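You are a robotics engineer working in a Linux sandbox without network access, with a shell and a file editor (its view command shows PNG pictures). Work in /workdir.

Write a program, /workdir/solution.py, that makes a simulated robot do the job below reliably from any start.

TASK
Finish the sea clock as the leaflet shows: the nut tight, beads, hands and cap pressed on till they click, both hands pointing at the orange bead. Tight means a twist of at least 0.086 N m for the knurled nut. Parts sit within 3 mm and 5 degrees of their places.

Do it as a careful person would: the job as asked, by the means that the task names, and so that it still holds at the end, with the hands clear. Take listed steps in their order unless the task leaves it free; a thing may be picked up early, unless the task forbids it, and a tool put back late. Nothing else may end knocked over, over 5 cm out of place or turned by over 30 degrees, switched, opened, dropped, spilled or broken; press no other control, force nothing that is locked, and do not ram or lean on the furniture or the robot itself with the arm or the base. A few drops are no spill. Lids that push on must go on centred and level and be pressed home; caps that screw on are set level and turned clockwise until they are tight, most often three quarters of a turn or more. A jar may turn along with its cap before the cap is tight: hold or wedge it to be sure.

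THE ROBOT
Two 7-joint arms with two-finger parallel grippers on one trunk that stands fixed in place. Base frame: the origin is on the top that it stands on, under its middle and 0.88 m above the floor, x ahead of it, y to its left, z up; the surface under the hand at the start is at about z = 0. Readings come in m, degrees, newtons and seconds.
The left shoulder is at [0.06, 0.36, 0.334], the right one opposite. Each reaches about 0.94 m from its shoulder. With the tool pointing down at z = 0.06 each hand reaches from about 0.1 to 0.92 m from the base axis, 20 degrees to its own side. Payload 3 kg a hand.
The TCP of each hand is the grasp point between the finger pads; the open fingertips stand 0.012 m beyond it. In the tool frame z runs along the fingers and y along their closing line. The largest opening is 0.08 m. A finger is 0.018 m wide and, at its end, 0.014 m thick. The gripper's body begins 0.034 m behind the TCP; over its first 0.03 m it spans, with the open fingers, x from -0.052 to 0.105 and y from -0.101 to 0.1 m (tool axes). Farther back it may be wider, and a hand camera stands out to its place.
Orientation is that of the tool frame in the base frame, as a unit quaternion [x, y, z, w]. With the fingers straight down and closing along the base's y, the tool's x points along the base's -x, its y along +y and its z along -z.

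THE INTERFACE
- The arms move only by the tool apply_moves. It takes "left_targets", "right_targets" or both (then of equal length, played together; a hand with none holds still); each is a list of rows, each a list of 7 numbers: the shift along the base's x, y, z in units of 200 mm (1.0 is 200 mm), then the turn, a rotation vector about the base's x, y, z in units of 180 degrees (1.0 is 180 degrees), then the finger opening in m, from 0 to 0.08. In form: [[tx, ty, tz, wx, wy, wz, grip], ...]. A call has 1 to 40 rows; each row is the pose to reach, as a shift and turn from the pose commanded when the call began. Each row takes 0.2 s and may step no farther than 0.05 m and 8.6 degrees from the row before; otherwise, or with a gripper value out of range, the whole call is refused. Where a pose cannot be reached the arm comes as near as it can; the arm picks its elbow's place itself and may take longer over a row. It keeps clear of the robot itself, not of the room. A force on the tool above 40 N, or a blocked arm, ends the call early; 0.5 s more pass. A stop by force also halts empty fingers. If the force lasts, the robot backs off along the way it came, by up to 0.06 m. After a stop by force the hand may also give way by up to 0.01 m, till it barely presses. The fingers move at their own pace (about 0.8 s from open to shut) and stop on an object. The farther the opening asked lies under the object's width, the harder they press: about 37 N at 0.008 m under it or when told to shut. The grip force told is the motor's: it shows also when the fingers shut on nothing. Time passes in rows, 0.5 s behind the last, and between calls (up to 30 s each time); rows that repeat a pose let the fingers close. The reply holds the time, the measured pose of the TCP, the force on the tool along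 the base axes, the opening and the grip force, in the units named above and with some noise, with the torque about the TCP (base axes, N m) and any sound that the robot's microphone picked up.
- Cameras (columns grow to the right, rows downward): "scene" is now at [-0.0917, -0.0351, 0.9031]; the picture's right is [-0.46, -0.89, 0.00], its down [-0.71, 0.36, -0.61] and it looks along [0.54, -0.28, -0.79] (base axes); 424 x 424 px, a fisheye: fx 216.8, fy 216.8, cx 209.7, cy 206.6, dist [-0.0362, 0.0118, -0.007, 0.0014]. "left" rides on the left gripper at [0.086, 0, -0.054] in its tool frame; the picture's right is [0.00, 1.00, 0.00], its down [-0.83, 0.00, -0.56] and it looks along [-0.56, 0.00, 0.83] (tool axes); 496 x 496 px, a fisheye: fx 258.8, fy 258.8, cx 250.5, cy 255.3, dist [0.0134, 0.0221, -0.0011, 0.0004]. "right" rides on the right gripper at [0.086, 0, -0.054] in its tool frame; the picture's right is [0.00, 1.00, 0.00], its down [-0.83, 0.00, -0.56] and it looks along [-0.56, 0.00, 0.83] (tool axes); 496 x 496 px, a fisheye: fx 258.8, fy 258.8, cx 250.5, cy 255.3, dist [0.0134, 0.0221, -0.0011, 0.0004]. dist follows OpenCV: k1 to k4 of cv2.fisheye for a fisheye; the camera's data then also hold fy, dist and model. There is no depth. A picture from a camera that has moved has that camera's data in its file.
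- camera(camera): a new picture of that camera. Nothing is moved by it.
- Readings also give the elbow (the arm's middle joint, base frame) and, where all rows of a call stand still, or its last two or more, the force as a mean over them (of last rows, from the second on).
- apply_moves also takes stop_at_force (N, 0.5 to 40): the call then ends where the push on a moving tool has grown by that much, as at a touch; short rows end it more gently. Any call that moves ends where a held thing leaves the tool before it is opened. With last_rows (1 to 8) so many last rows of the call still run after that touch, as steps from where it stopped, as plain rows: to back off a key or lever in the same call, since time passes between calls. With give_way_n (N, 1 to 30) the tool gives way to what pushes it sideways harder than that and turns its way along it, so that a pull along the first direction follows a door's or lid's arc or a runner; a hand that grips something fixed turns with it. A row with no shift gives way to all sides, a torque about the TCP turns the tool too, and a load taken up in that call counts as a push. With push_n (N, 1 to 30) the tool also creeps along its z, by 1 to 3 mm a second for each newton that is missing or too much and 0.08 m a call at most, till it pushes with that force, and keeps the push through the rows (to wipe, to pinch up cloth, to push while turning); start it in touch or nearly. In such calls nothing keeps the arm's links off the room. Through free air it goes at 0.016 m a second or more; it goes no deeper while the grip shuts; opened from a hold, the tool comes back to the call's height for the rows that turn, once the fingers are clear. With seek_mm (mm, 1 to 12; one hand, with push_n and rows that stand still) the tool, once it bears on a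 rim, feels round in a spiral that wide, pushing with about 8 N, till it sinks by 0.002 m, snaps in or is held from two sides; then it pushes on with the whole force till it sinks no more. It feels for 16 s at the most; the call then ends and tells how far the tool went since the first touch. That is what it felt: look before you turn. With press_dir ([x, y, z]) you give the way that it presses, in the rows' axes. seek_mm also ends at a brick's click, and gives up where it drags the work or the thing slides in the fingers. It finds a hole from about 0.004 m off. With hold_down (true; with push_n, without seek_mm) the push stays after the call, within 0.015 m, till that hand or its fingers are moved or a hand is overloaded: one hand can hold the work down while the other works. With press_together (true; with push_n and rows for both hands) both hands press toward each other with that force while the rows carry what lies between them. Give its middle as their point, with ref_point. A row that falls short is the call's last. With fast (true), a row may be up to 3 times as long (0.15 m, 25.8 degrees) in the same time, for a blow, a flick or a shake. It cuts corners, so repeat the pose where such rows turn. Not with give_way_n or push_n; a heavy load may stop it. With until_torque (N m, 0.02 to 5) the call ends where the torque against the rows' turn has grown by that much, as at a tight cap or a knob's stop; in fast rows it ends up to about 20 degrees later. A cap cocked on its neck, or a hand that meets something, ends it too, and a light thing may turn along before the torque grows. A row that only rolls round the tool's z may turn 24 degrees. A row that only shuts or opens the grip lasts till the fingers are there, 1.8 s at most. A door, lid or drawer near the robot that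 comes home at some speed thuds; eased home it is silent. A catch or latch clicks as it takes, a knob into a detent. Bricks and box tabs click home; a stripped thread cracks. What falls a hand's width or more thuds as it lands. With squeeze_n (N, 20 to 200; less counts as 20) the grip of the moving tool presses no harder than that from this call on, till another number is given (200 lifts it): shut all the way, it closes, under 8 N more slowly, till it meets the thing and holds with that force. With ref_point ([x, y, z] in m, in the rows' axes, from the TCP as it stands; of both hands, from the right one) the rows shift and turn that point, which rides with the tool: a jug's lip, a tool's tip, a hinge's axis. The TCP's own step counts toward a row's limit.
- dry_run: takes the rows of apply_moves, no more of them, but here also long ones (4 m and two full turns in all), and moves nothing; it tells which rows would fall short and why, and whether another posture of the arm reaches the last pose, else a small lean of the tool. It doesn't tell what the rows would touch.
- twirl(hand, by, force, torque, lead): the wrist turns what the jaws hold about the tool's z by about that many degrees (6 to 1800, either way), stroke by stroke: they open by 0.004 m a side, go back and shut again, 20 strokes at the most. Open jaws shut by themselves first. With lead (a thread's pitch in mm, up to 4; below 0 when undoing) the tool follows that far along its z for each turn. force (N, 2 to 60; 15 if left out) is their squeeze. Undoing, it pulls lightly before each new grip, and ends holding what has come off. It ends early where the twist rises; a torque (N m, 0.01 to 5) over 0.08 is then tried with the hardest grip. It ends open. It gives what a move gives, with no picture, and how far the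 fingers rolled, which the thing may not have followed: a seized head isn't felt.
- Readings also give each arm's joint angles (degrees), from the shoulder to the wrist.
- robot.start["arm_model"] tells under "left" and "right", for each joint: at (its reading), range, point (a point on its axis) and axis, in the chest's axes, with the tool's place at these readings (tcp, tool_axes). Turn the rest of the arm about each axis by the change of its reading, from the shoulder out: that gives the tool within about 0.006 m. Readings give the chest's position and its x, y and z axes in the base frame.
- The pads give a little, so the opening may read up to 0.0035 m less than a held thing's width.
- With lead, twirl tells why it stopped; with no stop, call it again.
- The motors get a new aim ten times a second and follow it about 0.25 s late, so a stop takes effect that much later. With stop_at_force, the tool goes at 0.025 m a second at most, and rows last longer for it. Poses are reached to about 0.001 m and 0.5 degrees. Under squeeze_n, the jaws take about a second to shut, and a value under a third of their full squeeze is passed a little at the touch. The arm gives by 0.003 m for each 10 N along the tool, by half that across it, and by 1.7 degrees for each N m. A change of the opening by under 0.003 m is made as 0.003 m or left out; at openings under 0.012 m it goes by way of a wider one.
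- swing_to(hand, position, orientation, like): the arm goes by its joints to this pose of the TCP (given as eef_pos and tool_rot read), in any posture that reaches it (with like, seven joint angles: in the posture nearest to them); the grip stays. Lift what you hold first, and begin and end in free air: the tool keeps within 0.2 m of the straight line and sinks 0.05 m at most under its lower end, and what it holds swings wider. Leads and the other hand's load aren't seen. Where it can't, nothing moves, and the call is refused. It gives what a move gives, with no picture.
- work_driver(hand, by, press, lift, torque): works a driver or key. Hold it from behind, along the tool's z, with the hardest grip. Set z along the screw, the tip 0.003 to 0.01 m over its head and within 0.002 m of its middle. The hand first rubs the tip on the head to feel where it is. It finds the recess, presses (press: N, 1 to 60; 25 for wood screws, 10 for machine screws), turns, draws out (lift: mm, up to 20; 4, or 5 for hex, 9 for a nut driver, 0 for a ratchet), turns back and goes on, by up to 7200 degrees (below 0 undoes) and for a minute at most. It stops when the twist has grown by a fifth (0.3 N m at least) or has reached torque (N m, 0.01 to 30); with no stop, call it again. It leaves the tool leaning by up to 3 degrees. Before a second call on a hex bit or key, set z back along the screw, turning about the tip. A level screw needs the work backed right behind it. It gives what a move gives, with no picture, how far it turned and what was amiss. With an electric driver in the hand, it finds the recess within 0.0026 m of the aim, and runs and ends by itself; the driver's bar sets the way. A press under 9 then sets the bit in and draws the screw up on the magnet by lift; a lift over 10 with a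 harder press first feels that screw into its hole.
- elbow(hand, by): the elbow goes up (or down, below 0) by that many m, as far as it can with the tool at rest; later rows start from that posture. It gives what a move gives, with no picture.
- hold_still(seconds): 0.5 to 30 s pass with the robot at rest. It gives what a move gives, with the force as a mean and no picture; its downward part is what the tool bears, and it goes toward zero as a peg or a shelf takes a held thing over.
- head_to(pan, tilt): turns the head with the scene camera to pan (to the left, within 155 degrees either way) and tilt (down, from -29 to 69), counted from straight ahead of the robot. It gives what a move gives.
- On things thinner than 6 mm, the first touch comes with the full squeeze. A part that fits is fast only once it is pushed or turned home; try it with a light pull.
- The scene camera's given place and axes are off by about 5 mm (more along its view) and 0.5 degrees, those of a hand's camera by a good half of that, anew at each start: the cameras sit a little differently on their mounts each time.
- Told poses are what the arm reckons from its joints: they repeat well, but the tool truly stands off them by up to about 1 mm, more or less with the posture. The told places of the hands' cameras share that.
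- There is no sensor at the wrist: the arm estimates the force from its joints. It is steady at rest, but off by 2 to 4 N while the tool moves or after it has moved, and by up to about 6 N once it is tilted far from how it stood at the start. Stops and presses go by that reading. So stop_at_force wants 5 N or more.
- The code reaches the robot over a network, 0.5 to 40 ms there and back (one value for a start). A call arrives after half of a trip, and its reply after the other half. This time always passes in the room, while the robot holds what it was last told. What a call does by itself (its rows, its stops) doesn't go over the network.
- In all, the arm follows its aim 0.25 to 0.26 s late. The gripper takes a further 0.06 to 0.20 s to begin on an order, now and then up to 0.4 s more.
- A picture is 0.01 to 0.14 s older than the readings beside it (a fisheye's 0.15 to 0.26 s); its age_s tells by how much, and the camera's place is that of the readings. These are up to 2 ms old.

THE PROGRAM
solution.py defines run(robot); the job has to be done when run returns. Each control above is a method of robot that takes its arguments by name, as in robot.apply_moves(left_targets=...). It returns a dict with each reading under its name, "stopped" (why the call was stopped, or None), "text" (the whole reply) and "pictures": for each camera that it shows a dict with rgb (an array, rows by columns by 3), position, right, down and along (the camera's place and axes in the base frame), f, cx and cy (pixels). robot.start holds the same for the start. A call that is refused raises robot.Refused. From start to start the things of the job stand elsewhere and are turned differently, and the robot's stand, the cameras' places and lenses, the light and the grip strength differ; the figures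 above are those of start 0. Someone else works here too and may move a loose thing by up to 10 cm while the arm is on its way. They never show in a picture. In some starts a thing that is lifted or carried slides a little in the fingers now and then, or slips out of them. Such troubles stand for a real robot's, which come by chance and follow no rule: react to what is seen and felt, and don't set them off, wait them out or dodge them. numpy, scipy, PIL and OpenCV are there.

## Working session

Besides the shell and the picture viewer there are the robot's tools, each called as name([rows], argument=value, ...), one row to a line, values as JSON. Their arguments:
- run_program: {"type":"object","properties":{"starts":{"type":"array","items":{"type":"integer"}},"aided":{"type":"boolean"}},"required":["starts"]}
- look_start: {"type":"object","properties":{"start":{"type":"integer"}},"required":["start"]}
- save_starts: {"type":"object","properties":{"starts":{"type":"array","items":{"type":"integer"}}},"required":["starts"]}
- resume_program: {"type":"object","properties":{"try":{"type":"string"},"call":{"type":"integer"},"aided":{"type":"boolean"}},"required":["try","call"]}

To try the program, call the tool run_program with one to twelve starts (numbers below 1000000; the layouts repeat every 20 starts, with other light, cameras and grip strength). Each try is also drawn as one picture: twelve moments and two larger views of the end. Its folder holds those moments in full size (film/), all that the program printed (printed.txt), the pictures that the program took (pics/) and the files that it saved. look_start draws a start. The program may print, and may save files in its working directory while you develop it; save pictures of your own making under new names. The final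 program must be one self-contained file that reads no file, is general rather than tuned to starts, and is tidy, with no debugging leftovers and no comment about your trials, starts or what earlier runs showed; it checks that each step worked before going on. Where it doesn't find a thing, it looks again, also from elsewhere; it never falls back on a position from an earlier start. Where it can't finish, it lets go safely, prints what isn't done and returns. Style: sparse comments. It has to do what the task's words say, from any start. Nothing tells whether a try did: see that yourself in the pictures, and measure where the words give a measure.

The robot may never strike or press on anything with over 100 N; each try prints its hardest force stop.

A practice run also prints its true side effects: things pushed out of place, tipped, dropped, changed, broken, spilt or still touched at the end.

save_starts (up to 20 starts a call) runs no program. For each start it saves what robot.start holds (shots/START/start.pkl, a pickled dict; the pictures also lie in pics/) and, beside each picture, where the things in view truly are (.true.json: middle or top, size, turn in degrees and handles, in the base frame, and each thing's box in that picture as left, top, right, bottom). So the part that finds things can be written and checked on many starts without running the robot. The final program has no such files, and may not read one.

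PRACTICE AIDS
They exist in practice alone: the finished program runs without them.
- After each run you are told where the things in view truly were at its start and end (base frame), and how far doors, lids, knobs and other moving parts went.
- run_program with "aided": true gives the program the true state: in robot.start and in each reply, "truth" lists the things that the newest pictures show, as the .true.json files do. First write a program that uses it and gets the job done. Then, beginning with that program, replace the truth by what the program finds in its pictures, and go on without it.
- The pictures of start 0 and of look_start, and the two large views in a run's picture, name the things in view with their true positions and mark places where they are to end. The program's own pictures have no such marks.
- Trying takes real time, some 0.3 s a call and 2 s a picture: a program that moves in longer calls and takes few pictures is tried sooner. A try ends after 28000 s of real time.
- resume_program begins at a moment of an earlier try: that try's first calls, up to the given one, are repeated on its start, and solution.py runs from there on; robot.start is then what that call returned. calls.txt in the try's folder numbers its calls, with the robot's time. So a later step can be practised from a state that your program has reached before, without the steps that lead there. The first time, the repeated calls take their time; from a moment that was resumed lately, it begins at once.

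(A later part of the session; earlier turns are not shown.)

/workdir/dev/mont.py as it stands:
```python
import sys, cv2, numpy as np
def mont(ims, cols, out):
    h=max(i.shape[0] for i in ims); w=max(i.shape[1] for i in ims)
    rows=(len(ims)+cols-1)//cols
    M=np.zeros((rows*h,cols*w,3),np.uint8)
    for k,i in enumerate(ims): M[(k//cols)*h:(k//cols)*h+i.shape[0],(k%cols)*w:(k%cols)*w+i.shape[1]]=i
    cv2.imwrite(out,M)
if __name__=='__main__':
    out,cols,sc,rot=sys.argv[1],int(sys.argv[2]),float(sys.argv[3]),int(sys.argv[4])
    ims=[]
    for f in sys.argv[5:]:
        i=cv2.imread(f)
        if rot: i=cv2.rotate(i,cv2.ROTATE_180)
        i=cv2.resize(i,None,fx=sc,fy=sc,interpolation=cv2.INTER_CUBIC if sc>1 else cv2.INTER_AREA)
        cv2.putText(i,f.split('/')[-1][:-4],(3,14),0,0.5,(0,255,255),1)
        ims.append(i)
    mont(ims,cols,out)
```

```bash
cd /workdir; cat runs/014_start0/printed.txt | sed "s/'stops so far: 1, the hardest at 60 N'//; s/; the commanded pose is now the measured one//"; ls runs/014_start0/pics
```

```text
up t 204.0 [0.2692, 0.0039, 0.1197] j7 -128.6 F [-0.5, 0.5, -0.3] T [-0.19, -0.05, 0.01] w 0.032 0.0 []
a t 206.4 [0.2997, 0.0966, 0.1494] j7 -169.6 F [0.3, -1.7, 0.0] T [0.06, 0.04, 0.04] w 0.032 0.1 ['the left forearm leant on something, up to 55 N', 'hardest press of base, trunk or arm so far: 33 N', 'stops so far: 2, the hardest at 60 N', 'stopped in row 4 (left hand): the arm was blocked (forearm on something outside)']
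a t 207.7 [0.2998, 0.0971, 0.1488] j7 -185.9 F [1.2, -1.0, -2.8] T [-0.04, 0.15, -0.04] w 0.0259 0.1 ['the left forearm leant on something, up to 26 N', 'hardest press of base, trunk or arm so far: 33 N', 'stops so far: 3, the hardest at 60 N', 'stopped in row 4 (left hand): the arm was blocked']
   truth [('clock face', [0.269, 0.004, 0.041], 85.0, 0, [0.009, 0.073])]
   truth [('white hour bead', [0.361, 0.162, 0.015], 25.0, 0, [0.009, 0.021]), ('white hour bead', [0.2, 0.234, 0.015], 41.0, 0, [0.009, 0.021]), ('white hour bead', [0.213, 0.196, 0.015], 82.0, 0, [0.009, 0.021])]
{'name': 'clock face', 'centre': [0.269, 0.004, 0.041], 'size': [0.164, 0.164, 0.064], 'yaw': 85.0, 'tilt': 0, 'foot_top_z': [0.009, 0.073]}
at bead t 214.3 [0.3428, 0.1409, 0.0652] j7 -187.5 F [0.9, -2.3, -1.7] T [-0.07, 0.2, 0.09] w 0.0259 0.0 ['the left forearm leant on something, up to 49 N', 'hardest press of base, trunk or arm so far: 49 N', 'stops so far: 5, the hardest at 60 N', 'stopped in row 21 (left hand): the arm was blocked (forearm on something outside)']
grip t 216.6 [0.3428, 0.1409, 0.0651] j7 -187.5 F [0.9, -2.2, -1.7] T [-0.08, 0.2, 0.09] w 0.0 12.4 ['hardest press of base, trunk or arm so far: 49 N', 'stops so far: 5, the hardest at 60 N']
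   truth [('white hour bead', [0.361, 0.162, 0.015], 25.0, 0, [0.009, 0.021]), ('white hour bead', [0.2, 0.234, 0.015], 41.0, 0, [0.009, 0.021]), ('white hour bead', [0.213, 0.196, 0.015], 82.0, 0, [0.009, 0.021])]
over t 221.2 [0.2752, 0.0691, 0.0643] j7 -172.3 F [2.4, -2.0, -0.1] T [0.18, 0.33, 0.13] w 0.0 12.7 ['hardest press of base, trunk or arm so far: 49 N', 'stops so far: 6, the hardest at 60 N']
   truth [('white hour bead', [0.361, 0.162, 0.015], 25.0, 0, [0.009, 0.021]), ('white hour bead', [0.2, 0.234, 0.015], 41.0, 0, [0.009, 0.021]), ('white hour bead', [0.213, 0.196, 0.015], 82.0, 0, [0.009, 0.021])]
 t 222.6 [0.284, -0.3213, 0.261] j7 -67.5 F [-1.9, 1.6, 2.2] T [-0.28, -0.39, 0.0] w 0.0799 0.0 ["right hand out of reach, approached as far as the arm can: row 4 (row 4: the arm would meet the robot's body; short by 0.007 m and 2.0 degrees)", 'hardest press of base, trunk or arm so far: 49 N', 'stops so far: 6, the hardest at 60 N']
z 0.0590 t 224.5 [0.2753, 0.0693, 0.0591] j7 -171.6 F [1.3, -2.4, -0.2] T [0.05, 0.32, 0.06] w 0.0 11.8 ['hardest press of base, trunk or arm so far: 49 N', 'stops so far: 6, the hardest at 60 N']
     [('white hour bead', [0.361, 0.162, 0.015], 0), ('white hour bead', [0.2, 0.234, 0.015], 0), ('white hour bead', [0.213, 0.196, 0.015], 0), ('clock face', [0.269, 0.004, 0.041], 0)]
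z 0.0580 t 225.4 [0.2754, 0.0691, 0.0579] j7 -171.4 F [0.8, -2.1, 0.0] T [0.07, 0.22, 0.04] w 0.0 12.4 ['hardest press of base, trunk or arm so far: 49 N', 'stops so far: 6, the hardest at 60 N']
     [('white hour bead', [0.361, 0.162, 0.015], 0), ('white hour bead', [0.2, 0.234, 0.015], 0), ('white hour bead', [0.213, 0.196, 0.015], 0), ('clock face', [0.269, 0.004, 0.041], 0)]
z 0.0570 t 226.4 [0.2755, 0.0691, 0.057] j7 -171.3 F [0.9, -2.1, 0.6] T [0.19, 0.2, 0.0] w 0.0 12.4 ['hardest press of base, trunk or arm so far: 49 N', 'stops so far: 6, the hardest at 60 N']
     [('white hour bead', [0.361, 0.162, 0.015], 0), ('white hour bead', [0.2, 0.234, 0.015], 0), ('white hour bead', [0.213, 0.196, 0.015], 0), ('clock face', [0.269, 0.004, 0.041], 0)]
z 0.0560 t 227.3 [0.2753, 0.0691, 0.0559] j7 -171.1 F [0.0, -2.0, 1.3] T [0.21, 0.07, -0.07] w 0.0 12.5 ['hardest press of base, trunk or arm so far: 49 N', 'stops so far: 6, the hardest at 60 N']
     [('white hour bead', [0.361, 0.162, 0.015], 0), ('white hour bead', [0.2, 0.234, 0.015], 0), ('white hour bead', [0.213, 0.196, 0.015], 0), ('clock face', [0.269, 0.004, 0.041], 0)]
z 0.0550 t 228.3 [0.2754, 0.069, 0.0547] j7 -171.0 F [0.2, -1.9, 0.4] T [0.05, 0.16, 0.0] w 0.0 13.1 ['hardest press of base, trunk or arm so far: 49 N', 'stops so far: 6, the hardest at 60 N']
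     [('white hour bead', [0.361, 0.162, 0.015], 0), ('white hour bead', [0.2, 0.234, 0.015], 0), ('white hour bead', [0.213, 0.196, 0.015], 0), ('clock face', [0.269, 0.004, 0.041], 0)]
z 0.0540 t 229.2 [0.2755, 0.0691, 0.054] j7 -170.8 F [1.8, -2.1, 0.9] T [0.06, 0.29, -0.04] w 0.0 12.4 ['hardest press of base, trunk or arm so far: 49 N', 'stops so far: 6, the hardest at 60 N']
     [('white hour bead', [0.361, 0.162, 0.015], 0), ('white hour bead', [0.2, 0.234, 0.015], 0), ('white hour bead', [0.213, 0.196, 0.015], 0), ('clock face', [0.269, 0.004, 0.041], 0)]
z 0.0530 t 230.2 [0.2754, 0.0693, 0.0537] j7 -170.8 F [1.5, -1.1, 4.0] T [0.05, 0.25, -0.01] w 0.0 12.0 ['hardest press of base, trunk or arm so far: 49 N', 'stops so far: 6, the hardest at 60 N']
     [('white hour bead', [0.361, 0.162, 0.015], 0), ('white hour bead', [0.2, 0.234, 0.015], 0), ('white hour bead', [0.213, 0.196, 0.015], 0), ('clock face', [0.269, 0.004, 0.041], 0)]
z 0.0520 t 231.1 [0.2754, 0.0693, 0.0537] j7 -170.8 F [1.5, -0.6, 7.9] T [0.07, 0.26, -0.02] w 0.0 12.4 ['hardest press of base, trunk or arm so far: 49 N', 'stops so far: 6, the hardest at 60 N']
     [('white hour bead', [0.361, 0.162, 0.015], 0), ('white hour bead', [0.2, 0.234, 0.015], 0), ('white hour bead', [0.213, 0.196, 0.015], 0), ('clock face', [0.269, 0.004, 0.041], 0)]
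z 0.0510 t 232.0 [0.2755, 0.0692, 0.0537] j7 -170.8 F [1.3, 0.3, 11.3] T [0.07, 0.26, -0.01] w 0.0 12.7 ['hardest press of base, trunk or arm so far: 49 N', 'stops so far: 6, the hardest at 60 N']
     [('white hour bead', [0.361, 0.162, 0.015], 0), ('white hour bead', [0.2, 0.234, 0.015], 0), ('white hour bead', [0.213, 0.196, 0.015], 0), ('clock face', [0.269, 0.004, 0.041], 0)]
z 0.0500 t 233.0 [0.2755, 0.0692, 0.0537] j7 -170.8 F [1.2, 1.2, 14.8] T [0.08, 0.26, -0.02] w 0.0 12.1 ['hardest press of base, trunk or arm so far: 49 N', 'stops so far: 6, the hardest at 60 N']
     [('white hour bead', [0.361, 0.162, 0.015], 0), ('white hour bead', [0.2, 0.234, 0.015], 0), ('white hour bead', [0.213, 0.196, 0.015], 0), ('clock face', [0.269, 0.004, 0.041], 0)]
z 0.0490 t 233.9 [0.2755, 0.0691, 0.0536] j7 -170.7 F [1.0, 1.9, 18.4] T [0.09, 0.26, 0.0] w 0.0 12.4 ['hardest press of base, trunk or arm so far: 49 N', 'stops so far: 6, the hardest at 60 N']
     [('white hour bead', [0.361, 0.162, 0.015], 0), ('white hour bead', [0.2, 0.234, 0.015], 0), ('white hour bead', [0.213, 0.196, 0.015], 0), ('clock face', [0.269, 0.004, 0.041], 0)]
z 0.0480 t 234.9 [0.2755, 0.0691, 0.0536] j7 -170.7 F [0.9, 2.9, 22.1] T [0.09, 0.27, -0.03] w 0.0 12.9 ['hardest press of base, trunk or arm so far: 49 N', 'stops so far: 6, the hardest at 60 N']
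     [('white hour bead', [0.361, 0.162, 0.015], 0), ('white hour bead', [0.2, 0.234, 0.015], 0), ('white hour bead', [0.213, 0.196, 0.015], 0), ('clock face', [0.269, 0.004, 0.041], 0)]
z 0.0470 t 235.8 [0.2755, 0.069, 0.0536] j7 -170.7 F [0.8, 3.6, 25.4] T [0.1, 0.26, -0.01] w 0.0 12.3 ['hardest press of base, trunk or arm so far: 49 N', 'stops so far: 6, the hardest at 60 N']
     [('white hour bead', [0.361, 0.162, 0.015], 0), ('white hour bead', [0.2, 0.234, 0.015], 0), ('white hour bead', [0.213, 0.196, 0.015], 0), ('clock face', [0.269, 0.004, 0.041], 0)]
z 0.0460 t 236.8 [0.2755, 0.0689, 0.0536] j7 -170.7 F [0.8, 3.0, 25.3] T [0.12, 0.27, -0.02] w 0.0 12.7 ['hardest press of base, trunk or arm so far: 49 N', 'stops so far: 6, the hardest at 60 N']
     [('white hour bead', [0.361, 0.162, 0.015], 0), ('white hour bead', [0.2, 0.234, 0.015], 0), ('white hour bead', [0.213, 0.196, 0.015], 0), ('clock face', [0.269, 0.004, 0.041], 0)]
z 0.0450 t 237.7 [0.2755, 0.0688, 0.0536] j7 -170.7 F [0.7, 4.3, 28.6] T [0.11, 0.27, -0.01] w 0.0 12.2 ['hardest press of base, trunk or arm so far: 49 N', 'stops so far: 6, the hardest at 60 N']
     [('white hour bead', [0.361, 0.161, 0.015], 0), ('white hour bead', [0.2, 0.233, 0.015], 0), ('white hour bead', [0.213, 0.195, 0.015], 0), ('clock face', [0.269, 0.004, 0.041], 0)]
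191_left.json
191_left.png
195_left.json
195_left.png
197_left.json
197_left.png
201_left.json
201_left.png
203_right.json
203_right.png
205_right.json
205_right.png
207_right.json
207_right.png
210_right.json
210_right.png
212_right.json
212_right.png
214_right.json
214_right.png
216_right.json
216_right.png
218_right.json
218_right.png
220_right.json
220_right.png
222_right.json
222_right.png
224_right.json
224_right.png
226_right.json
226_right.png
228_right.json
228_right.png
230_right.json
230_right.png
232_right.json
232_right.png
234_right.json
234_right.png
```

```bash
cd /workdir; python3 - <<'EOF'
import pickle, numpy as np
for run in ('011_start0','012_start0','013_start0','014_start0'):
    V=pickle.load(open(f'runs/{run}/views.pkl','rb'))
    print(run)
    for v in V[:12]:
        s=v['state']; print('  ',s['left_eef_pos'],s['left_tool_rot'],s['left_joint angles'],s['left_elbow'])
EOF
```

```text
011_start0
   [0.2693, 0.0034, 0.0951] [-0.085, 0.996, 0.003, 0.001] [1.0, 13.2, 53.1, 152.2, -29.1, 22.7, 90.3] [0.1791, 0.2919, 0.6299]
   [0.2696, 0.0035, 0.0571] [-0.085, 0.996, 0.003, 0.001] [11.8, 20.6, 39.4, 149.6, -43.2, 19.4, 100.6] [0.2159, 0.274, 0.6069]
   [0.2698, 0.0036, 0.0558] [-0.091, 0.996, -0.001, 0.0] [11.7, 20.8, 39.2, 149.6, -43.7, 18.9, 101.5] [0.218, 0.2739, 0.6071]
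   [0.2699, 0.003, 0.0559] [-0.091, 0.996, 0.001, -0.002] [11.5, 20.9, 39.5, 149.5, -42.9, 19.2, 100.8] [0.218, 0.2738, 0.6073]
   [0.2697, 0.0034, 0.0546] [-0.089, 0.996, 0.001, -0.003] [11.4, 21.3, 39.4, 149.4, -43.9, 19.2, 101.4] [0.221, 0.2738, 0.605]
   [0.2696, 0.0037, 0.0542] [-0.088, 0.996, 0.0, -0.001] [9.7, 22.0, 40.8, 149.2, -46.3, 19.6, 103.1] [0.2247, 0.277, 0.6039]
   [0.2697, 0.0036, 0.0538] [-0.087, 0.996, 0.002, -0.001] [9.6, 22.1, 40.9, 149.0, -46.2, 20.1, 102.8] [0.2249, 0.277, 0.603]
   [0.2698, 0.0033, 0.0526] [-0.09, 0.996, 0.0, -0.001] [9.9, 22.4, 40.5, 148.9, -47.1, 19.7, 103.8] [0.2269, 0.2771, 0.602]
   [0.2698, 0.0036, 0.0519] [-0.09, 0.996, 0.001, -0.001] [8.1, 23.2, 41.9, 148.7, -49.0, 20.4, 105.1] [0.231, 0.28, 0.6001]
   [0.2693, 0.0038, 0.0515] [-0.089, 0.996, 0.001, -0.002] [7.5, 23.6, 42.5, 148.6, -49.5, 20.7, 105.3] [0.233, 0.2811, 0.5989]
012_start0
   [0.2701, 0.0034, 0.049] [0.966, -0.259, 0.002, 0.002] [-15.0, 41.2, 62.1, 145.5, -73.9, 37.2, -100.3] [0.3081, 0.351, 0.546]
   [0.2701, 0.0035, 0.049] [0.966, -0.258, 0.002, 0.002] [-15.0, 41.2, 62.1, 145.5, -73.8, 37.2, -100.3] [0.308, 0.3512, 0.5469]
   [0.2694, 0.0037, 0.0477] [0.945, 0.327, 0.0, 0.001] [-8.2, 34.3, 56.0, 146.2, -67.2, 30.4, -35.4] [0.2841, 0.3229, 0.569]
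   [0.2696, 0.0036, 0.0478] [0.945, 0.327, 0.0, 0.001] [-8.2, 34.3, 56.0, 146.2, -67.1, 30.5, -35.4] [0.2841, 0.3229, 0.569]
   [0.2694, 0.0039, 0.0478] [0.865, 0.502, 0.001, 0.0] [-4.9, 31.5, 53.0, 146.6, -63.9, 27.8, -15.1] [0.272, 0.3119, 0.5781]
   [0.2694, 0.0039, 0.0478] [0.865, 0.502, 0.001, 0.0] [-4.9, 31.5, 53.0, 146.6, -63.9, 27.8, -15.1] [0.272, 0.312, 0.577]
013_start0
   [0.2694, 0.0037, 0.0534] [0.848, 0.531, 0.0, 0.001] [-6.9, 31.3, 55.2, 146.9, -63.2, 28.6, -11.8] [0.2712, 0.3171, 0.5792]
   [0.2695, 0.0036, 0.0543] [0.863, 0.505, 0.001, 0.001] [-7.3, 31.4, 55.7, 147.0, -63.4, 28.8, -15.1] [0.2711, 0.3179, 0.5799]
   [0.2695, 0.0037, 0.0542] [0.899, 0.438, 0.002, 0.001] [-8.1, 32.1, 56.4, 146.8, -64.3, 29.7, -23.2] [0.274, 0.321, 0.5769]
   [0.2694, 0.0035, 0.0537] [0.979, 0.206, 0.003, 0.0] [-10.6, 34.6, 58.6, 146.4, -67.4, 32.0, -49.7] [0.2839, 0.3301, 0.57]
   [0.2694, 0.0037, 0.0537] [0.979, 0.202, 0.003, 0.0] [-10.6, 34.6, 58.7, 146.5, -67.3, 32.0, -50.2] [0.2839, 0.3301, 0.57]
   [0.2693, 0.0038, 0.0537] [0.981, 0.193, 0.002, 0.0] [-10.7, 34.7, 58.7, 146.5, -67.3, 32.0, -51.2] [0.2842, 0.3311, 0.5699]
   [0.2692, 0.0039, 0.0537] [0.983, 0.186, 0.002, 0.001] [-10.7, 34.6, 58.7, 146.5, -67.3, 32.0, -52.1] [0.2842, 0.3311, 0.5699]
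   [0.2691, 0.0039, 0.0537] [0.989, 0.145, 0.002, 0.001] [-11.1, 35.0, 59.0, 146.5, -67.7, 32.3, -56.6] [0.286, 0.332, 0.5681]
   [0.269, 0.0038, 0.0537] [0.996, 0.091, 0.004, 0.001] [-11.5, 35.5, 59.4, 146.4, -68.4, 32.8, -62.5] [0.287, 0.334, 0.5669]
   [0.2699, 0.0031, 0.0536] [0.909, -0.417, 0.004, 0.001] [-15.7, 40.5, 63.1, 145.8, -73.2, 37.2, -119.9] [0.3049, 0.3519, 0.55]
014_start0
   [0.2998, 0.0971, 0.1488] [-0.659, 0.752, 0.0, 0.0] [-61.2, 46.1, 97.8, 158.6, -64.3, 52.5, -185.9] [0.238, 0.513, 0.561]
   [0.3428, 0.1409, 0.0652] [-0.655, 0.755, 0.0, 0.004] [-51.4, 41.0, 72.5, 155.3, -78.3, 40.1, -187.5] [0.262, 0.487, 0.556]
   [0.3428, 0.1409, 0.0651] [-0.655, 0.755, 0.0, 0.004] [-51.4, 41.0, 72.5, 155.3, -78.4, 40.1, -187.5] [0.263, 0.488, 0.556]
   [0.2752, 0.0691, 0.0643] [-0.655, 0.755, 0.0, 0.004] [-34.1, 39.9, 71.5, 154.6, -77.1, 39.0, -172.3] [0.2881, 0.4199, 0.56]
   [0.275, 0.0687, 0.0643] [-0.655, 0.755, 0.0, 0.004] [-34.0, 39.9, 71.5, 154.6, -77.0, 39.1, -172.3] [0.2881, 0.4199, 0.56]
   [0.2753, 0.0693, 0.0591] [-0.655, 0.755, 0.0, 0.004] [-32.8, 40.3, 69.9, 154.2, -78.3, 38.7, -171.6] [0.292, 0.4169, 0.557]
   [0.2754, 0.0691, 0.0579] [-0.655, 0.755, 0.0, 0.004] [-32.5, 40.4, 69.6, 154.2, -78.5, 38.7, -171.4] [0.2929, 0.4172, 0.5562]
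   [0.2755, 0.0691, 0.057] [-0.655, 0.755, 0.0, 0.004] [-32.3, 40.5, 69.3, 154.1, -78.8, 38.7, -171.3] [0.293, 0.4161, 0.5551]
   [0.2753, 0.0691, 0.0559] [-0.655, 0.755, 0.0, 0.004] [-32.0, 40.6, 69.0, 154.0, -79.0, 38.6, -171.1] [0.2937, 0.4159, 0.555]
   [0.2754, 0.069, 0.0547] [-0.655, 0.755, 0.0, 0.004] [-31.8, 40.7, 68.7, 153.9, -79.3, 38.6, -171.0] [0.295, 0.415, 0.5542]
   [0.2755, 0.0691, 0.054] [-0.655, 0.755, 0.0, 0.004] [-31.6, 40.8, 68.4, 153.9, -79.5, 38.5, -170.8] [0.296, 0.4149, 0.5529]
   [0.2754, 0.0693, 0.0537] [-0.655, 0.755, 0.0, 0.004] [-31.5, 40.8, 68.3, 153.8, -79.5, 38.5, -170.8] [0.296, 0.4149, 0.5529]
```

View /workdir/runs/014_start0/film.png

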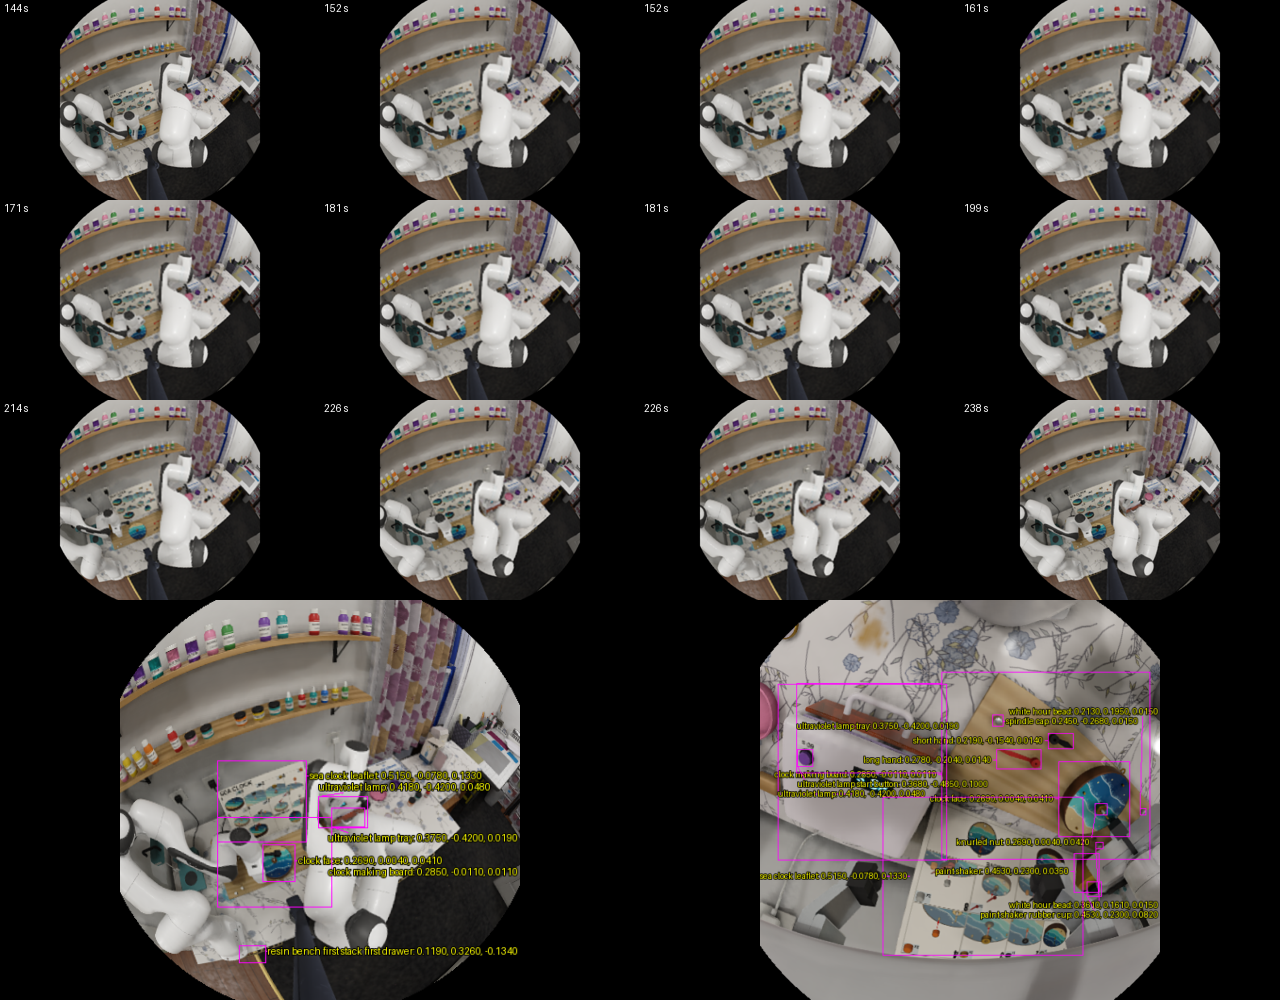

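```bash
cd /workdir; python3 - <<'EOF'
import pickle, numpy as np, json
s=pickle.load(open('shots/0/start.pkl','rb'))
print(s.keys())
m=s['arm_model']; print(json.dumps(m,default=lambda a:np.round(a,4).tolist())[:3500])
for k in range(20):
    s=pickle.load(open(f'shots/{k}/start.pkl','rb'))
    print(k,s['left_eef_pos'],s['left_joint angles'],s['left_elbow'],s['right_eef_pos'],s['right_joint angles'],s['head pan, tilt'] if 'head pan, tilt' in s else '')
EOF
```

```text
dict_keys(['stopped', 'text', 't', 'left_eef_pos', 'left_tool_rot', 'left_force', 'left_ft_torque', 'left_grip_width', 'left_gripper_force', 'left_joint angles', 'left_elbow', 'right_eef_pos', 'right_tool_rot', 'right_force', 'right_ft_torque', 'right_grip_width', 'right_gripper_force', 'right_joint angles', 'right_elbow', 'chest position', 'chest axes', 'head pan, tilt', 'pictures', 'arm_model'])
{"left": {"at": [3.96, -56.7, 14.56, 164.17, 12.65, 72.05, 8.14], "range": [[-164.0, 164.0], [-99.0, 99.0], [-164.0, 164.0], [6.0, 174.0], [-164.0, 164.0], [-33.0, 179.0], [-209.0, 119.0]], "point": [[0.06, 0.36, 0.0], [0.06, 0.36, 0.0], [-0.2035, 0.3782, 0.1735], [-0.1612, 0.3545, 0.2403], [0.2225, 0.2816, 0.1987], [0.2225, 0.2816, 0.1987], [0.3097, 0.2693, 0.0918]], "axis": [[0.0, 0.0, -1.0], [0.0691, 0.9976, 0.0], [0.8338, -0.0577, -0.549], [0.2045, 0.9561, 0.2101], [-0.9421, 0.1339, 0.3075], [0.1413, 0.99, 0.0018], [-0.001, -0.0016, 1.0]], "slides": [false, false, false, false, false, false, false], "tcp": [0.3098, 0.2695, -0.0082], "tool_axes": [[-1.0, -0.0003, -0.001], [-0.0003, 1.0, 0.0016], [0.001, 0.0016, -1.0]]}, "right": {"at": [25.64, -10.38, 6.1, 129.26, 1.25, 61.04, 31.01], "range": [[-164.0, 164.0], [-99.0, 99.0], [-164.0, 164.0], [6.0, 174.0], [-164.0, 164.0], [-33.0, 179.0], [-209.0, 119.0]], "point":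 [[0.06, -0.36, 0.0], [0.06, -0.36, 0.0], [0.0087, -0.3846, 0.3109], [0.0776, -0.3418, 0.3256], [0.3988, -0.1464, 0.2121], [0.3988, -0.1464, 0.2121], [0.4743, -0.101, 0.1051]], "axis": [[0.0, 0.0, 1.0], [-0.4327, 0.9015, 0.0], [-0.1624, -0.078, 0.9836], [-0.5245, 0.8512, -0.0192], [0.7499, 0.4513, -0.4837], [-0.5156, 0.8568, 0.0], [0.0005, 0.0003, -1.0]], "slides": [false, false, false, false, false, false, false], "tcp": [0.4744, -0.101, 0.0051], "tool_axes": [[-1.0, -0.0005, -0.0005], [-0.0005, 1.0, 0.0003], [0.0005, 0.0003, -1.0]]}}
0 [0.3098, 0.2694, 0.3258] [4.0, -56.7, 14.6, 164.2, 12.6, 72.0, 8.1] [-0.1609, 0.355, 0.5739] [0.4744, -0.1011, 0.3391] [25.6, -10.4, 6.1, 129.3, 1.3, 61.0, 31.0] [-27.2, 52.5]
1 [0.4732, 0.3296, 0.3643] [-1.3, -24.8, 5.0, 139.2, 2.3, 65.5, 2.3] [0.0019, 0.3509, 0.6549] [0.4683, -0.1249, 0.315] [23.0, -12.0, 6.7, 134.7, 1.6, 57.2, 28.6] [-11.3, 68.8]
2 [0.4699, 0.3039, 0.3475] [2.5, -24.1, 4.9, 141.1, 2.2, 63.0, 6.1] [0.0059, 0.3551, 0.656] [0.4786, -0.0786, 0.2755] [28.9, -3.5, 5.0, 131.5, 0.4, 51.9, 33.6] [-28.9, 68.8]
3 [0.4482, 0.4244, 0.363] [-8.1, -28.6, -1.2, 142.6, -0.6, 66.0, -8.9] [-0.0179, 0.3509, 0.6511] [0.4846, -0.0302, 0.2794] [33.0, 1.6, 4.9, 124.7, -0.2, 53.7, 38.0] [-17.6, 53.3]
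4 [0.444, 0.3413, 0.335] [2.3, -29.0, 0.4, 147.2, 0.2, 61.9, 2.6] [-0.0209, 0.3631, 0.65] [0.4852, -0.0089, 0.3262] [35.0, 1.0, 4.6, 118.2, -0.1, 60.7, 39.7] [18.2, 61.7]
5 [0.3783, 0.3031, 0.2807] [6.8, -38.0, 3.4, 161.9, 2.5, 56.1, 8.0] [-0.069, 0.3701, 0.634] [0.4833, -0.0415, 0.3096] [31.8, -1.7, 5.2, 124.0, 0.1, 57.7, 36.9] [4.5, 61.3]
6 [0.3645, 0.3201, 0.364] [3.3, -46.4, 3.6, 154.4, 2.7, 72.0, 4.9] [-0.1119, 0.3649, 0.612] [0.4837, -0.0389, 0.2877] [31.9, 0.0, 5.3, 125.4, 0.0, 54.6, 37.1] [-11.3, 62.5]
7 [0.4664, 0.461, 0.3636] [-12.8, -24.0, -1.1, 138.7, -0.4, 65.2, -13.7] [0.008, 0.35, 0.656] [0.4789, -0.0775, 0.3523] [28.6, -8.1, 5.2, 124.9, 0.8, 63.1, 33.4] [-14.7, 62.5]
8 [0.3677, 0.3164, 0.364] [3.8, -45.6, 3.6, 154.0, 2.7, 71.6, 5.4] [-0.1078, 0.3662, 0.6139] [0.4766, -0.0887, 0.2993] [28.2, -6.4, 4.8, 131.1, 0.8, 55.3, 32.4] [7.9, 60.5]
9 [0.4076, 0.2633, 0.3623] [19.1, -35.0, -3.1, 147.4, -2.0, 67.6, 17.3] [-0.0459, 0.401, 0.6399] [0.4719, -0.1114, 0.2896] [25.9, -8.5, 5.0, 134.9, 0.9, 53.5, 30.4] [-20.7, 68.8]
10 [0.4047, 0.5612, 0.3639] [-29.5, -27.6, -0.7, 141.7, -0.4, 65.9, -30.0] [-0.004, 0.3251, 0.6519] [0.4806, 0.0623, 0.2619] [40.9, 12.3, 4.4, 113.2, -1.1, 54.5, 45.9] [24.3, 39.9]
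11 [0.4714, 0.302, 0.3245] [4.3, -22.6, 3.6, 143.4, 1.6, 59.1, 6.7] [0.015, 0.358, 0.6569] [0.4806, -0.0665, 0.3608] [56.3, -7.6, -20.5, 122.4, -2.9, 64.8, 37.2] [18.6, 68.8]
12 [0.4787, 0.4717, 0.3574] [-13.3, -21.0, -1.6, 137.0, -0.6, 64.1, -14.5] [0.0241, 0.354, 0.6588] [0.4852, -0.008, 0.3544] [34.9, -0.2, 4.8, 115.4, 0.0, 64.8, 39.7] [32.6, 68.8]
13 [0.4768, 0.2931, 0.2723] [5.8, -17.2, 3.2, 146.7, 1.2, 50.5, 8.1] [0.0452, 0.357, 0.6602] [0.4792, -0.0757, 0.3458] [28.9, -7.5, 5.1, 125.2, 0.8, 62.3, 33.6] [1.6, 68.8]
14 [0.4568, 0.3234, 0.3244] [3.8, -25.6, 1.4, 146.0, 0.6, 59.6, 4.7] [-0.002, 0.362, 0.6551] [0.4814, -0.0597, 0.3577] [69.8, -7.5, -33.0, 121.9, -4.5, 64.5, 38.9] [30.8, 68.8]
15 [0.3854, 0.2944, 0.269] [6.1, -34.9, 5.6, 161.7, 3.9, 53.2, 8.2] [-0.0541, 0.3641, 0.64] [0.4772, -0.088, 0.349] [68.1, -11.0, -33.3, 126.4, -6.8, 63.0, 38.4] [21.9, 68.8]
16 [0.3736, 0.3099, 0.3236] [4.5, -42.5, 4.3, 158.2, 3.2, 64.3, 6.3] [-0.0928, 0.3661, 0.622] [0.4703, -0.1173, 0.314] [23.7, -11.0, 6.7, 133.7, 1.5, 57.2, 29.4] [10.8, 67.0]
17 [0.3373, 0.3493, 0.3358] [1.3, -52.5, 0.8, 161.8, 0.6, 70.6, 1.8] [-0.1399, 0.3629, 0.5918] [0.485, -0.0202, 0.3099] [33.5, 0.7, 5.2, 121.1, -0.1, 58.2, 38.7] [35.3, 69.1]
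18 [0.4104, 0.2588, 0.2599] [9.5, -27.0, 6.8, 157.3, 4.1, 49.6, 13.0] [-0.011, 0.3621, 0.6529] [0.4747, -0.1001, 0.2567] [27.2, -4.3, 4.8, 135.6, 0.5, 48.7, 31.7] [28.6, 68.8]
19 [0.4196, 0.436, 0.3489] [-10.9, -33.1, -1.0, 148.1, -0.6, 65.0, -11.5] [-0.0419, 0.342, 0.6438] [0.4815, -0.058, 0.2917] [30.1, -2.4, 5.5, 127.7, 0.3, 54.7, 35.4] [-17.4, 52.1]
```

```bash
cd /workdir; python3 - <<'EOF'
import json,glob
names=['clock face','washer','knurled nut','orange hour bead','white hour bead','short hand','long hand','spindle cap','clock making board']
for k in range(20):
    seen={}
    for f in sorted(glob.glob(f'shots/{k}/**/*.true.json',recursive=True)):
        t=json.load(open(f)); t=t['things'] if isinstance(t,dict) else t
        for x in t:
            if x['name'] in names: seen[(x['name'],tuple(x['centre']))]=x
    out=[]
    for n in names:
        for (m,c),x in seen.items():
            if m==n: out.append('%s(%d,%d,%d%s)'%(n.split()[0][:3],c[0]*1000,c[1]*1000,c[2]*1000,(' t%d'%x['tilt'] if x.get('tilt') else '')+(' y%d'%x['yaw'] if 'hand' in n or 'face' in n else '')))
    print(k,' '.join(out))
EOF
```

```text
0 clo(269,4,41 y94) was(353,125,19) knu(297,125,14) ora(351,289,9 t43) whi(361,162,15) whi(200,234,15) whi(213,196,15) sho(219,-153,14 y10) lon(278,-203,14 y-169) spi(245,-267,15)
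1 clo(271,-11,41 y28) was(353,125,19) knu(297,125,14) ora(297,306,6 t180) whi(372,192,15) whi(210,228,15) whi(204,181,15) sho(177,-164,14 y103) lon(330,-234,14 y-78) spi(267,-292,15)
2 clo(246,10,41 y5) was(353,125,19) knu(297,125,14) ora(367,290,6) whi(359,169,15) whi(236,216,15) whi(201,144,15) sho(244,-147,14 y-13) lon(328,-195,14 y-90) spi(264,-297,15)
3 clo(289,40,41 y-90) was(353,175,19) knu(272,169,14) ora(353,295,15) whi(368,241,15) whi(189,286,15) whi(218,216,15) sho(333,-86,14 y25) lon(336,-197,14 y-76) spi(220,-239,15)
4 clo(230,-7,41 y-21) was(353,125,19) knu(276,140,14) ora(308,289,6) whi(333,180,15) whi(195,275,15) whi(202,194,15) sho(178,-172,14 y49) lon(228,-220,14 y87) spi(177,-304,6)
5 clo(237,2,41 y-97) was(348,131,19) knu(307,134,14) ora(349,251,15) whi(334,207,15) whi(228,240,15) whi(196,164,15) sho(276,-128,14 y-90) lon(320,-189,14 y-90) spi(236,-292,15)
6 clo(217,-3,41 y-72) was(353,125,19) knu(277,143,14) ora(353,245,15) whi(373,167,15) whi(227,263,15) whi(228,167,15) sho(323,-145,14 y-47) lon(328,-195,14 y-90) spi(173,-284,6 t90)
7 clo(248,-3,41 y-92) was(318,129,19) knu(254,147,14) ora(301,271,15) whi(310,187,15) whi(196,285,15) whi(215,247,15) sho(228,-124,14 y98) lon(280,-190,14 y-92) spi(224,-230,15)
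8 clo(282,-18,41 y76) was(353,125,19) knu(297,125,14) ora(353,245,15) whi(345,210,15) whi(250,315,7 t85) whi(211,192,15) sho(200,-156,14 y-102) lon(269,-185,14 y5) spi(211,-279,15)
9 clo(271,-42,41 y-179) was(353,75,19) knu(281,76,14) ora(325,221,15) whi(353,137,15) whi(209,195,15) whi(255,115,15) sho(263,-187,14 y-117) lon(328,-245,14 y-90) spi(210,-299,15)
10 clo(257,307,41 y93) was(353,425,19) knu(297,425,14) ora(368,559,15) whi(340,508,15) whi(171,570,7 t85) whi(279,512,15) sho(202,153,14 y-67) lon(291,103,14 y151) spi(222,51,15)
11 clo(249,2,41 y-83) was(353,125,19) knu(297,125,14) ora(361,293,7 t85) whi(347,165,15) whi(225,222,15) whi(259,206,15) sho(190,-143,18 t35 y-108) lon(319,-191,14 y38) spi(210,-226,15)
12 clo(289,40,41 y-90) was(353,175,19) knu(303,211,14) ora(317,365,7 t90) whi(328,268,15) whi(236,319,15) whi(256,263,15) sho(297,-123,14 y-66) lon(321,-198,14 y-102) spi(261,-247,15)
13 clo(289,-10,41 y-90) was(353,125,19) knu(297,125,14) ora(342,276,15) whi(373,208,15) whi(273,249,15) whi(241,165,15) sho(293,-134,14 y-134) lon(290,-250,14 y102) spi(201,-279,15)
14 clo(245,-2,41 y-176) was(345,125,19) knu(275,151,14) ora(363,268,15) whi(345,187,15) whi(199,239,15) whi(254,207,15) sho(216,-179,14 y-111) lon(317,-195,14 y-90) spi(181,-238,15)
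15 clo(289,-10,41 y-90) was(353,125,19) knu(284,126,14) ora(353,245,15) whi(361,173,15) whi(222,223,15) whi(176,159,6) sho(188,-144,14 y65) lon(310,-222,14 y98) spi(236,-255,15)
16 clo(289,-10,41 y-90) was(353,125,19) knu(276,155,14) ora(372,234,15) whi(334,177,15) whi(210,270,15) whi(170,225,7 t90) sho(216,-178,14 y136) lon(319,-208,14 y-95) spi(281,-266,15)
17 clo(282,53,41 y-89) was(344,189,19) knu(266,172,14) ora(342,309,15) whi(331,247,15) whi(248,333,15) whi(217,278,15) sho(289,-69,14 y120) lon(323,-131,14 y-89) spi(182,-152,15)
18 clo(289,-10,41 y-90) was(353,125,19) knu(272,106,14) ora(332,290,6) whi(327,205,15) whi(209,247,15) whi(221,208,15) sho(286,-145,14 y-25) lon(328,-195,14 y-90)
19 clo(181,1,41 y-12) was(324,137,19) knu(242,132,14) ora(325,257,15) whi(327,219,15) whi(203,285,15) whi(190,232,15) sho(254,-121,14 y-90) lon(298,-182,14 y-90) spi(232,-200,15)
```

```bash
cd /workdir; python3 dev/mont.py /tmp/m.png 3 1 0 runs/004_start0/pics/0{12,14,18,20,22,25}_right.png; python3 dev/mont.py /tmp/m2.png 3 1 0 runs/004_start0/pics/0{28,31,33}_right.png runs/004_start0/pics/0{39,41,44}_left.png
```

```text
(no output)
```

View /tmp/m.png

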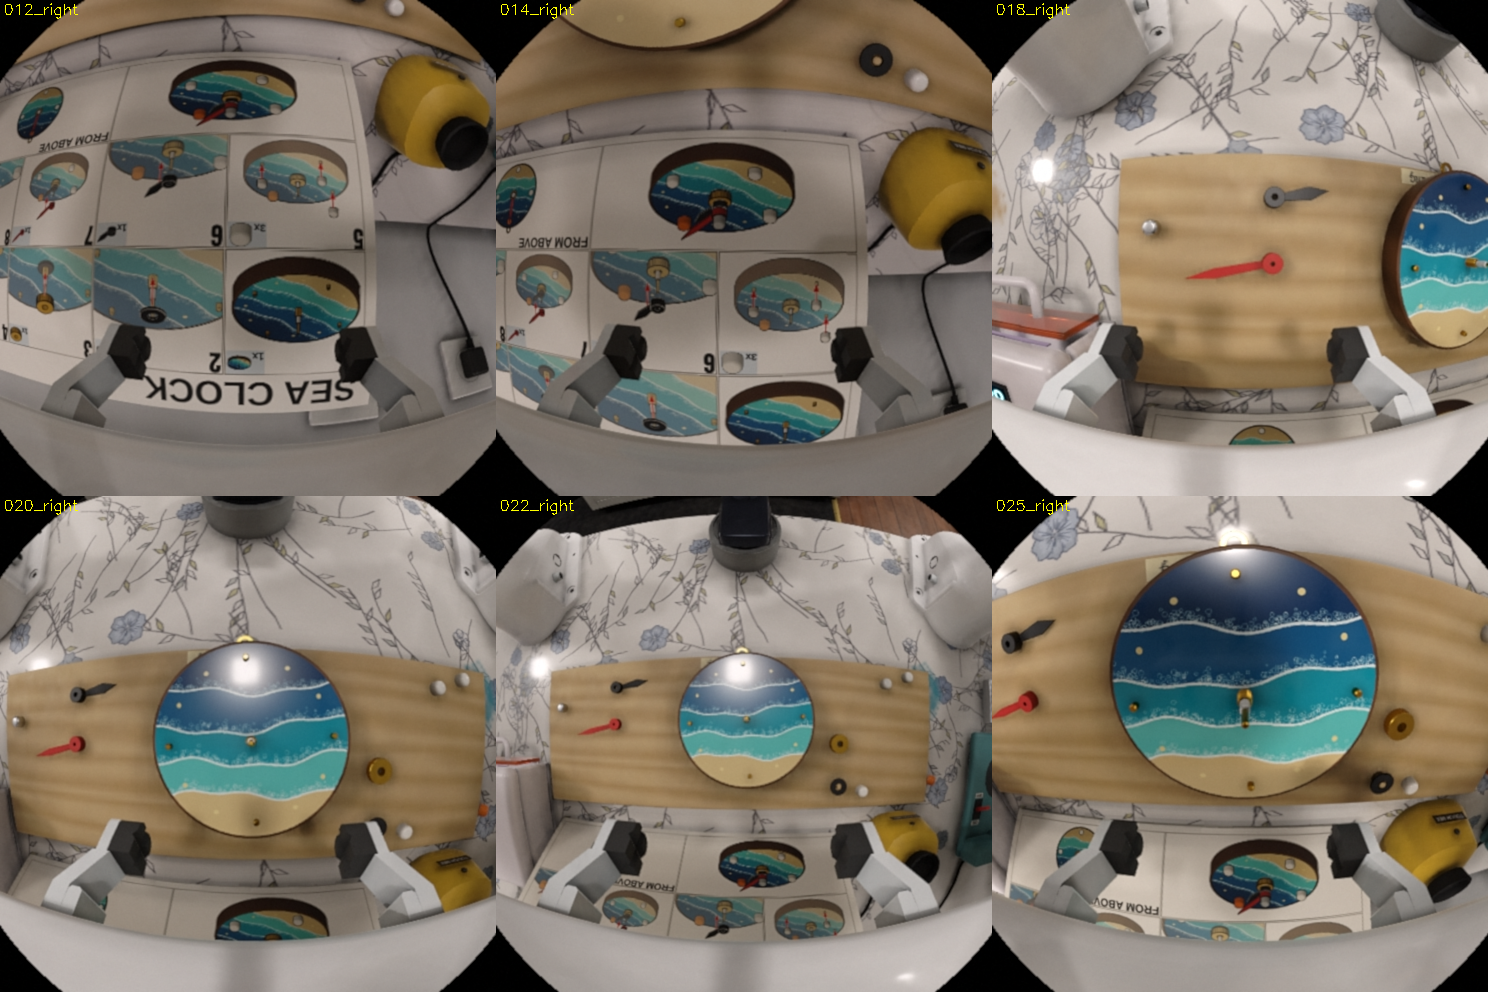

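View /tmp/m2.png

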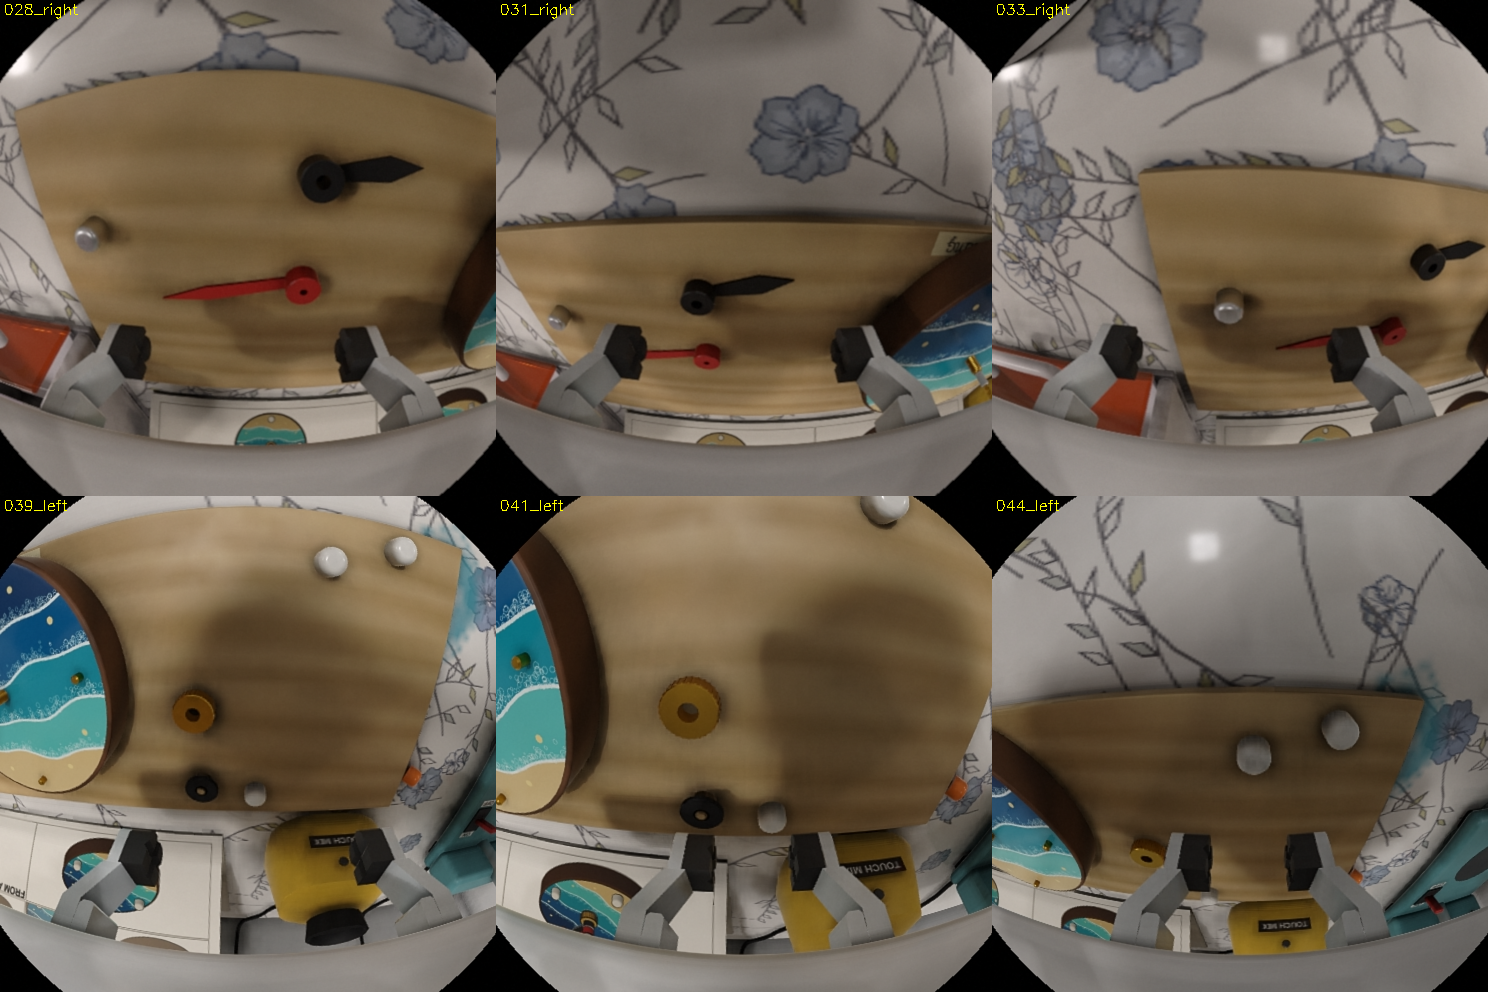

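```bash
cd /workdir; python3 - <<'EOF'
import json,glob
seen={}
for k in (0,1,2,5,6,7,8,13,14):
    for f in sorted(glob.glob(f'shots/{k}/**/*.true.json',recursive=True)):
        t=json.load(open(f)); t=t['things'] if isinstance(t,dict) else t
        for x in t:
            if any(w in x['name'] for w in ('bead','hand','cap','washer','nut','face')): continue
            c=x.get('centre')
            if c and -0.1<c[0]<0.7 and abs(c[1])<0.7 and -0.02<c[2]<0.6 and 'bottle' not in x['name']:
                seen.setdefault((x['name'],tuple(c)),(x,[]))[1].append(k)
for (n,c),(x,ks) in sorted(seen.items()): print(n,c,x.get('size'),x.get('yaw'),x.get('foot_top_z'),sorted(set(ks)))
EOF
ls runs/009_start0/pics; python3 dev/mont.py /tmp/m.png 2 1.5 1 $(ls runs/009_start0/pics/*right.png | sed -n 2,5p)
```

```text
paint shaker (0.453, 0.23, 0.035) [0.114, 0.114, 0.07] -90.0 [0.0, 0.07] [5, 13]
paint shaker plug (0.673, 0.15, 0.24) [0.036, 0.04, 0.043] -90.0 [0.22, 0.26] [1, 2, 6, 7, 8, 13, 14]
paint shaker rubber cup (0.453, 0.23, 0.082) None None None [0, 1, 2, 5, 6, 8, 13, 14]
resin stirrer head (0.396, 0.45, 0.299) None None None [0, 1, 2, 5, 6, 7, 8, 13, 14]
resin stirrer paddle (0.348, 0.45, 0.184) None None None [0, 1, 2, 5, 6, 7, 8, 13, 14]
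resin stirrer plug (0.673, 0.35, 0.24) [0.036, 0.04, 0.043] -90.0 [0.22, 0.26] [1, 2, 6, 7, 8, 13, 14]
resin stirrer power switch (0.399, 0.398, 0.035) None None None [5]
sea clock leaflet (0.497, -0.07, 0.133) [0.42, 0.193, 0.265] -90.0 [0.0, 0.265] [8]
sea clock leaflet (0.509, -0.07, 0.133) [0.42, 0.193, 0.265] -95.0 [0.0, 0.265] [14]
sea clock leaflet (0.51, -0.067, 0.133) [0.42, 0.193, 0.265] -88.0 [0.0, 0.265] [7]
sea clock leaflet (0.51, -0.064, 0.133) [0.42, 0.193, 0.265] -91.0 [0.0, 0.265] [2]
sea clock leaflet (0.514, -0.067, 0.133) [0.42, 0.193, 0.265] -89.0 [0.0, 0.265] [6]
sea clock leaflet (0.515, -0.078, 0.133) [0.42, 0.193, 0.265] -91.0 [0.0, 0.265] [0]
sea clock leaflet (0.515, -0.077, 0.133) [0.42, 0.193, 0.265] -88.0 [0.0, 0.265] [1]
sea clock leaflet (0.522, -0.076, 0.133) [0.42, 0.193, 0.265] -94.0 [0.0, 0.265] [5]
000_left.json
000_left.png
000_right.json
000_right.png
000_scene.json
000_scene.png
006_right.json
006_right.png
008_right.json
008_right.png
011_right.json
011_right.png
013_right.json
013_right.png
021_left.json
021_left.png
024_left.json
024_left.png
027_left.json
027_left.png
030_left.json
030_left.png
033_left.json
033_left.png
041_left.json
041_left.png
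043_left.json
043_left.png
```

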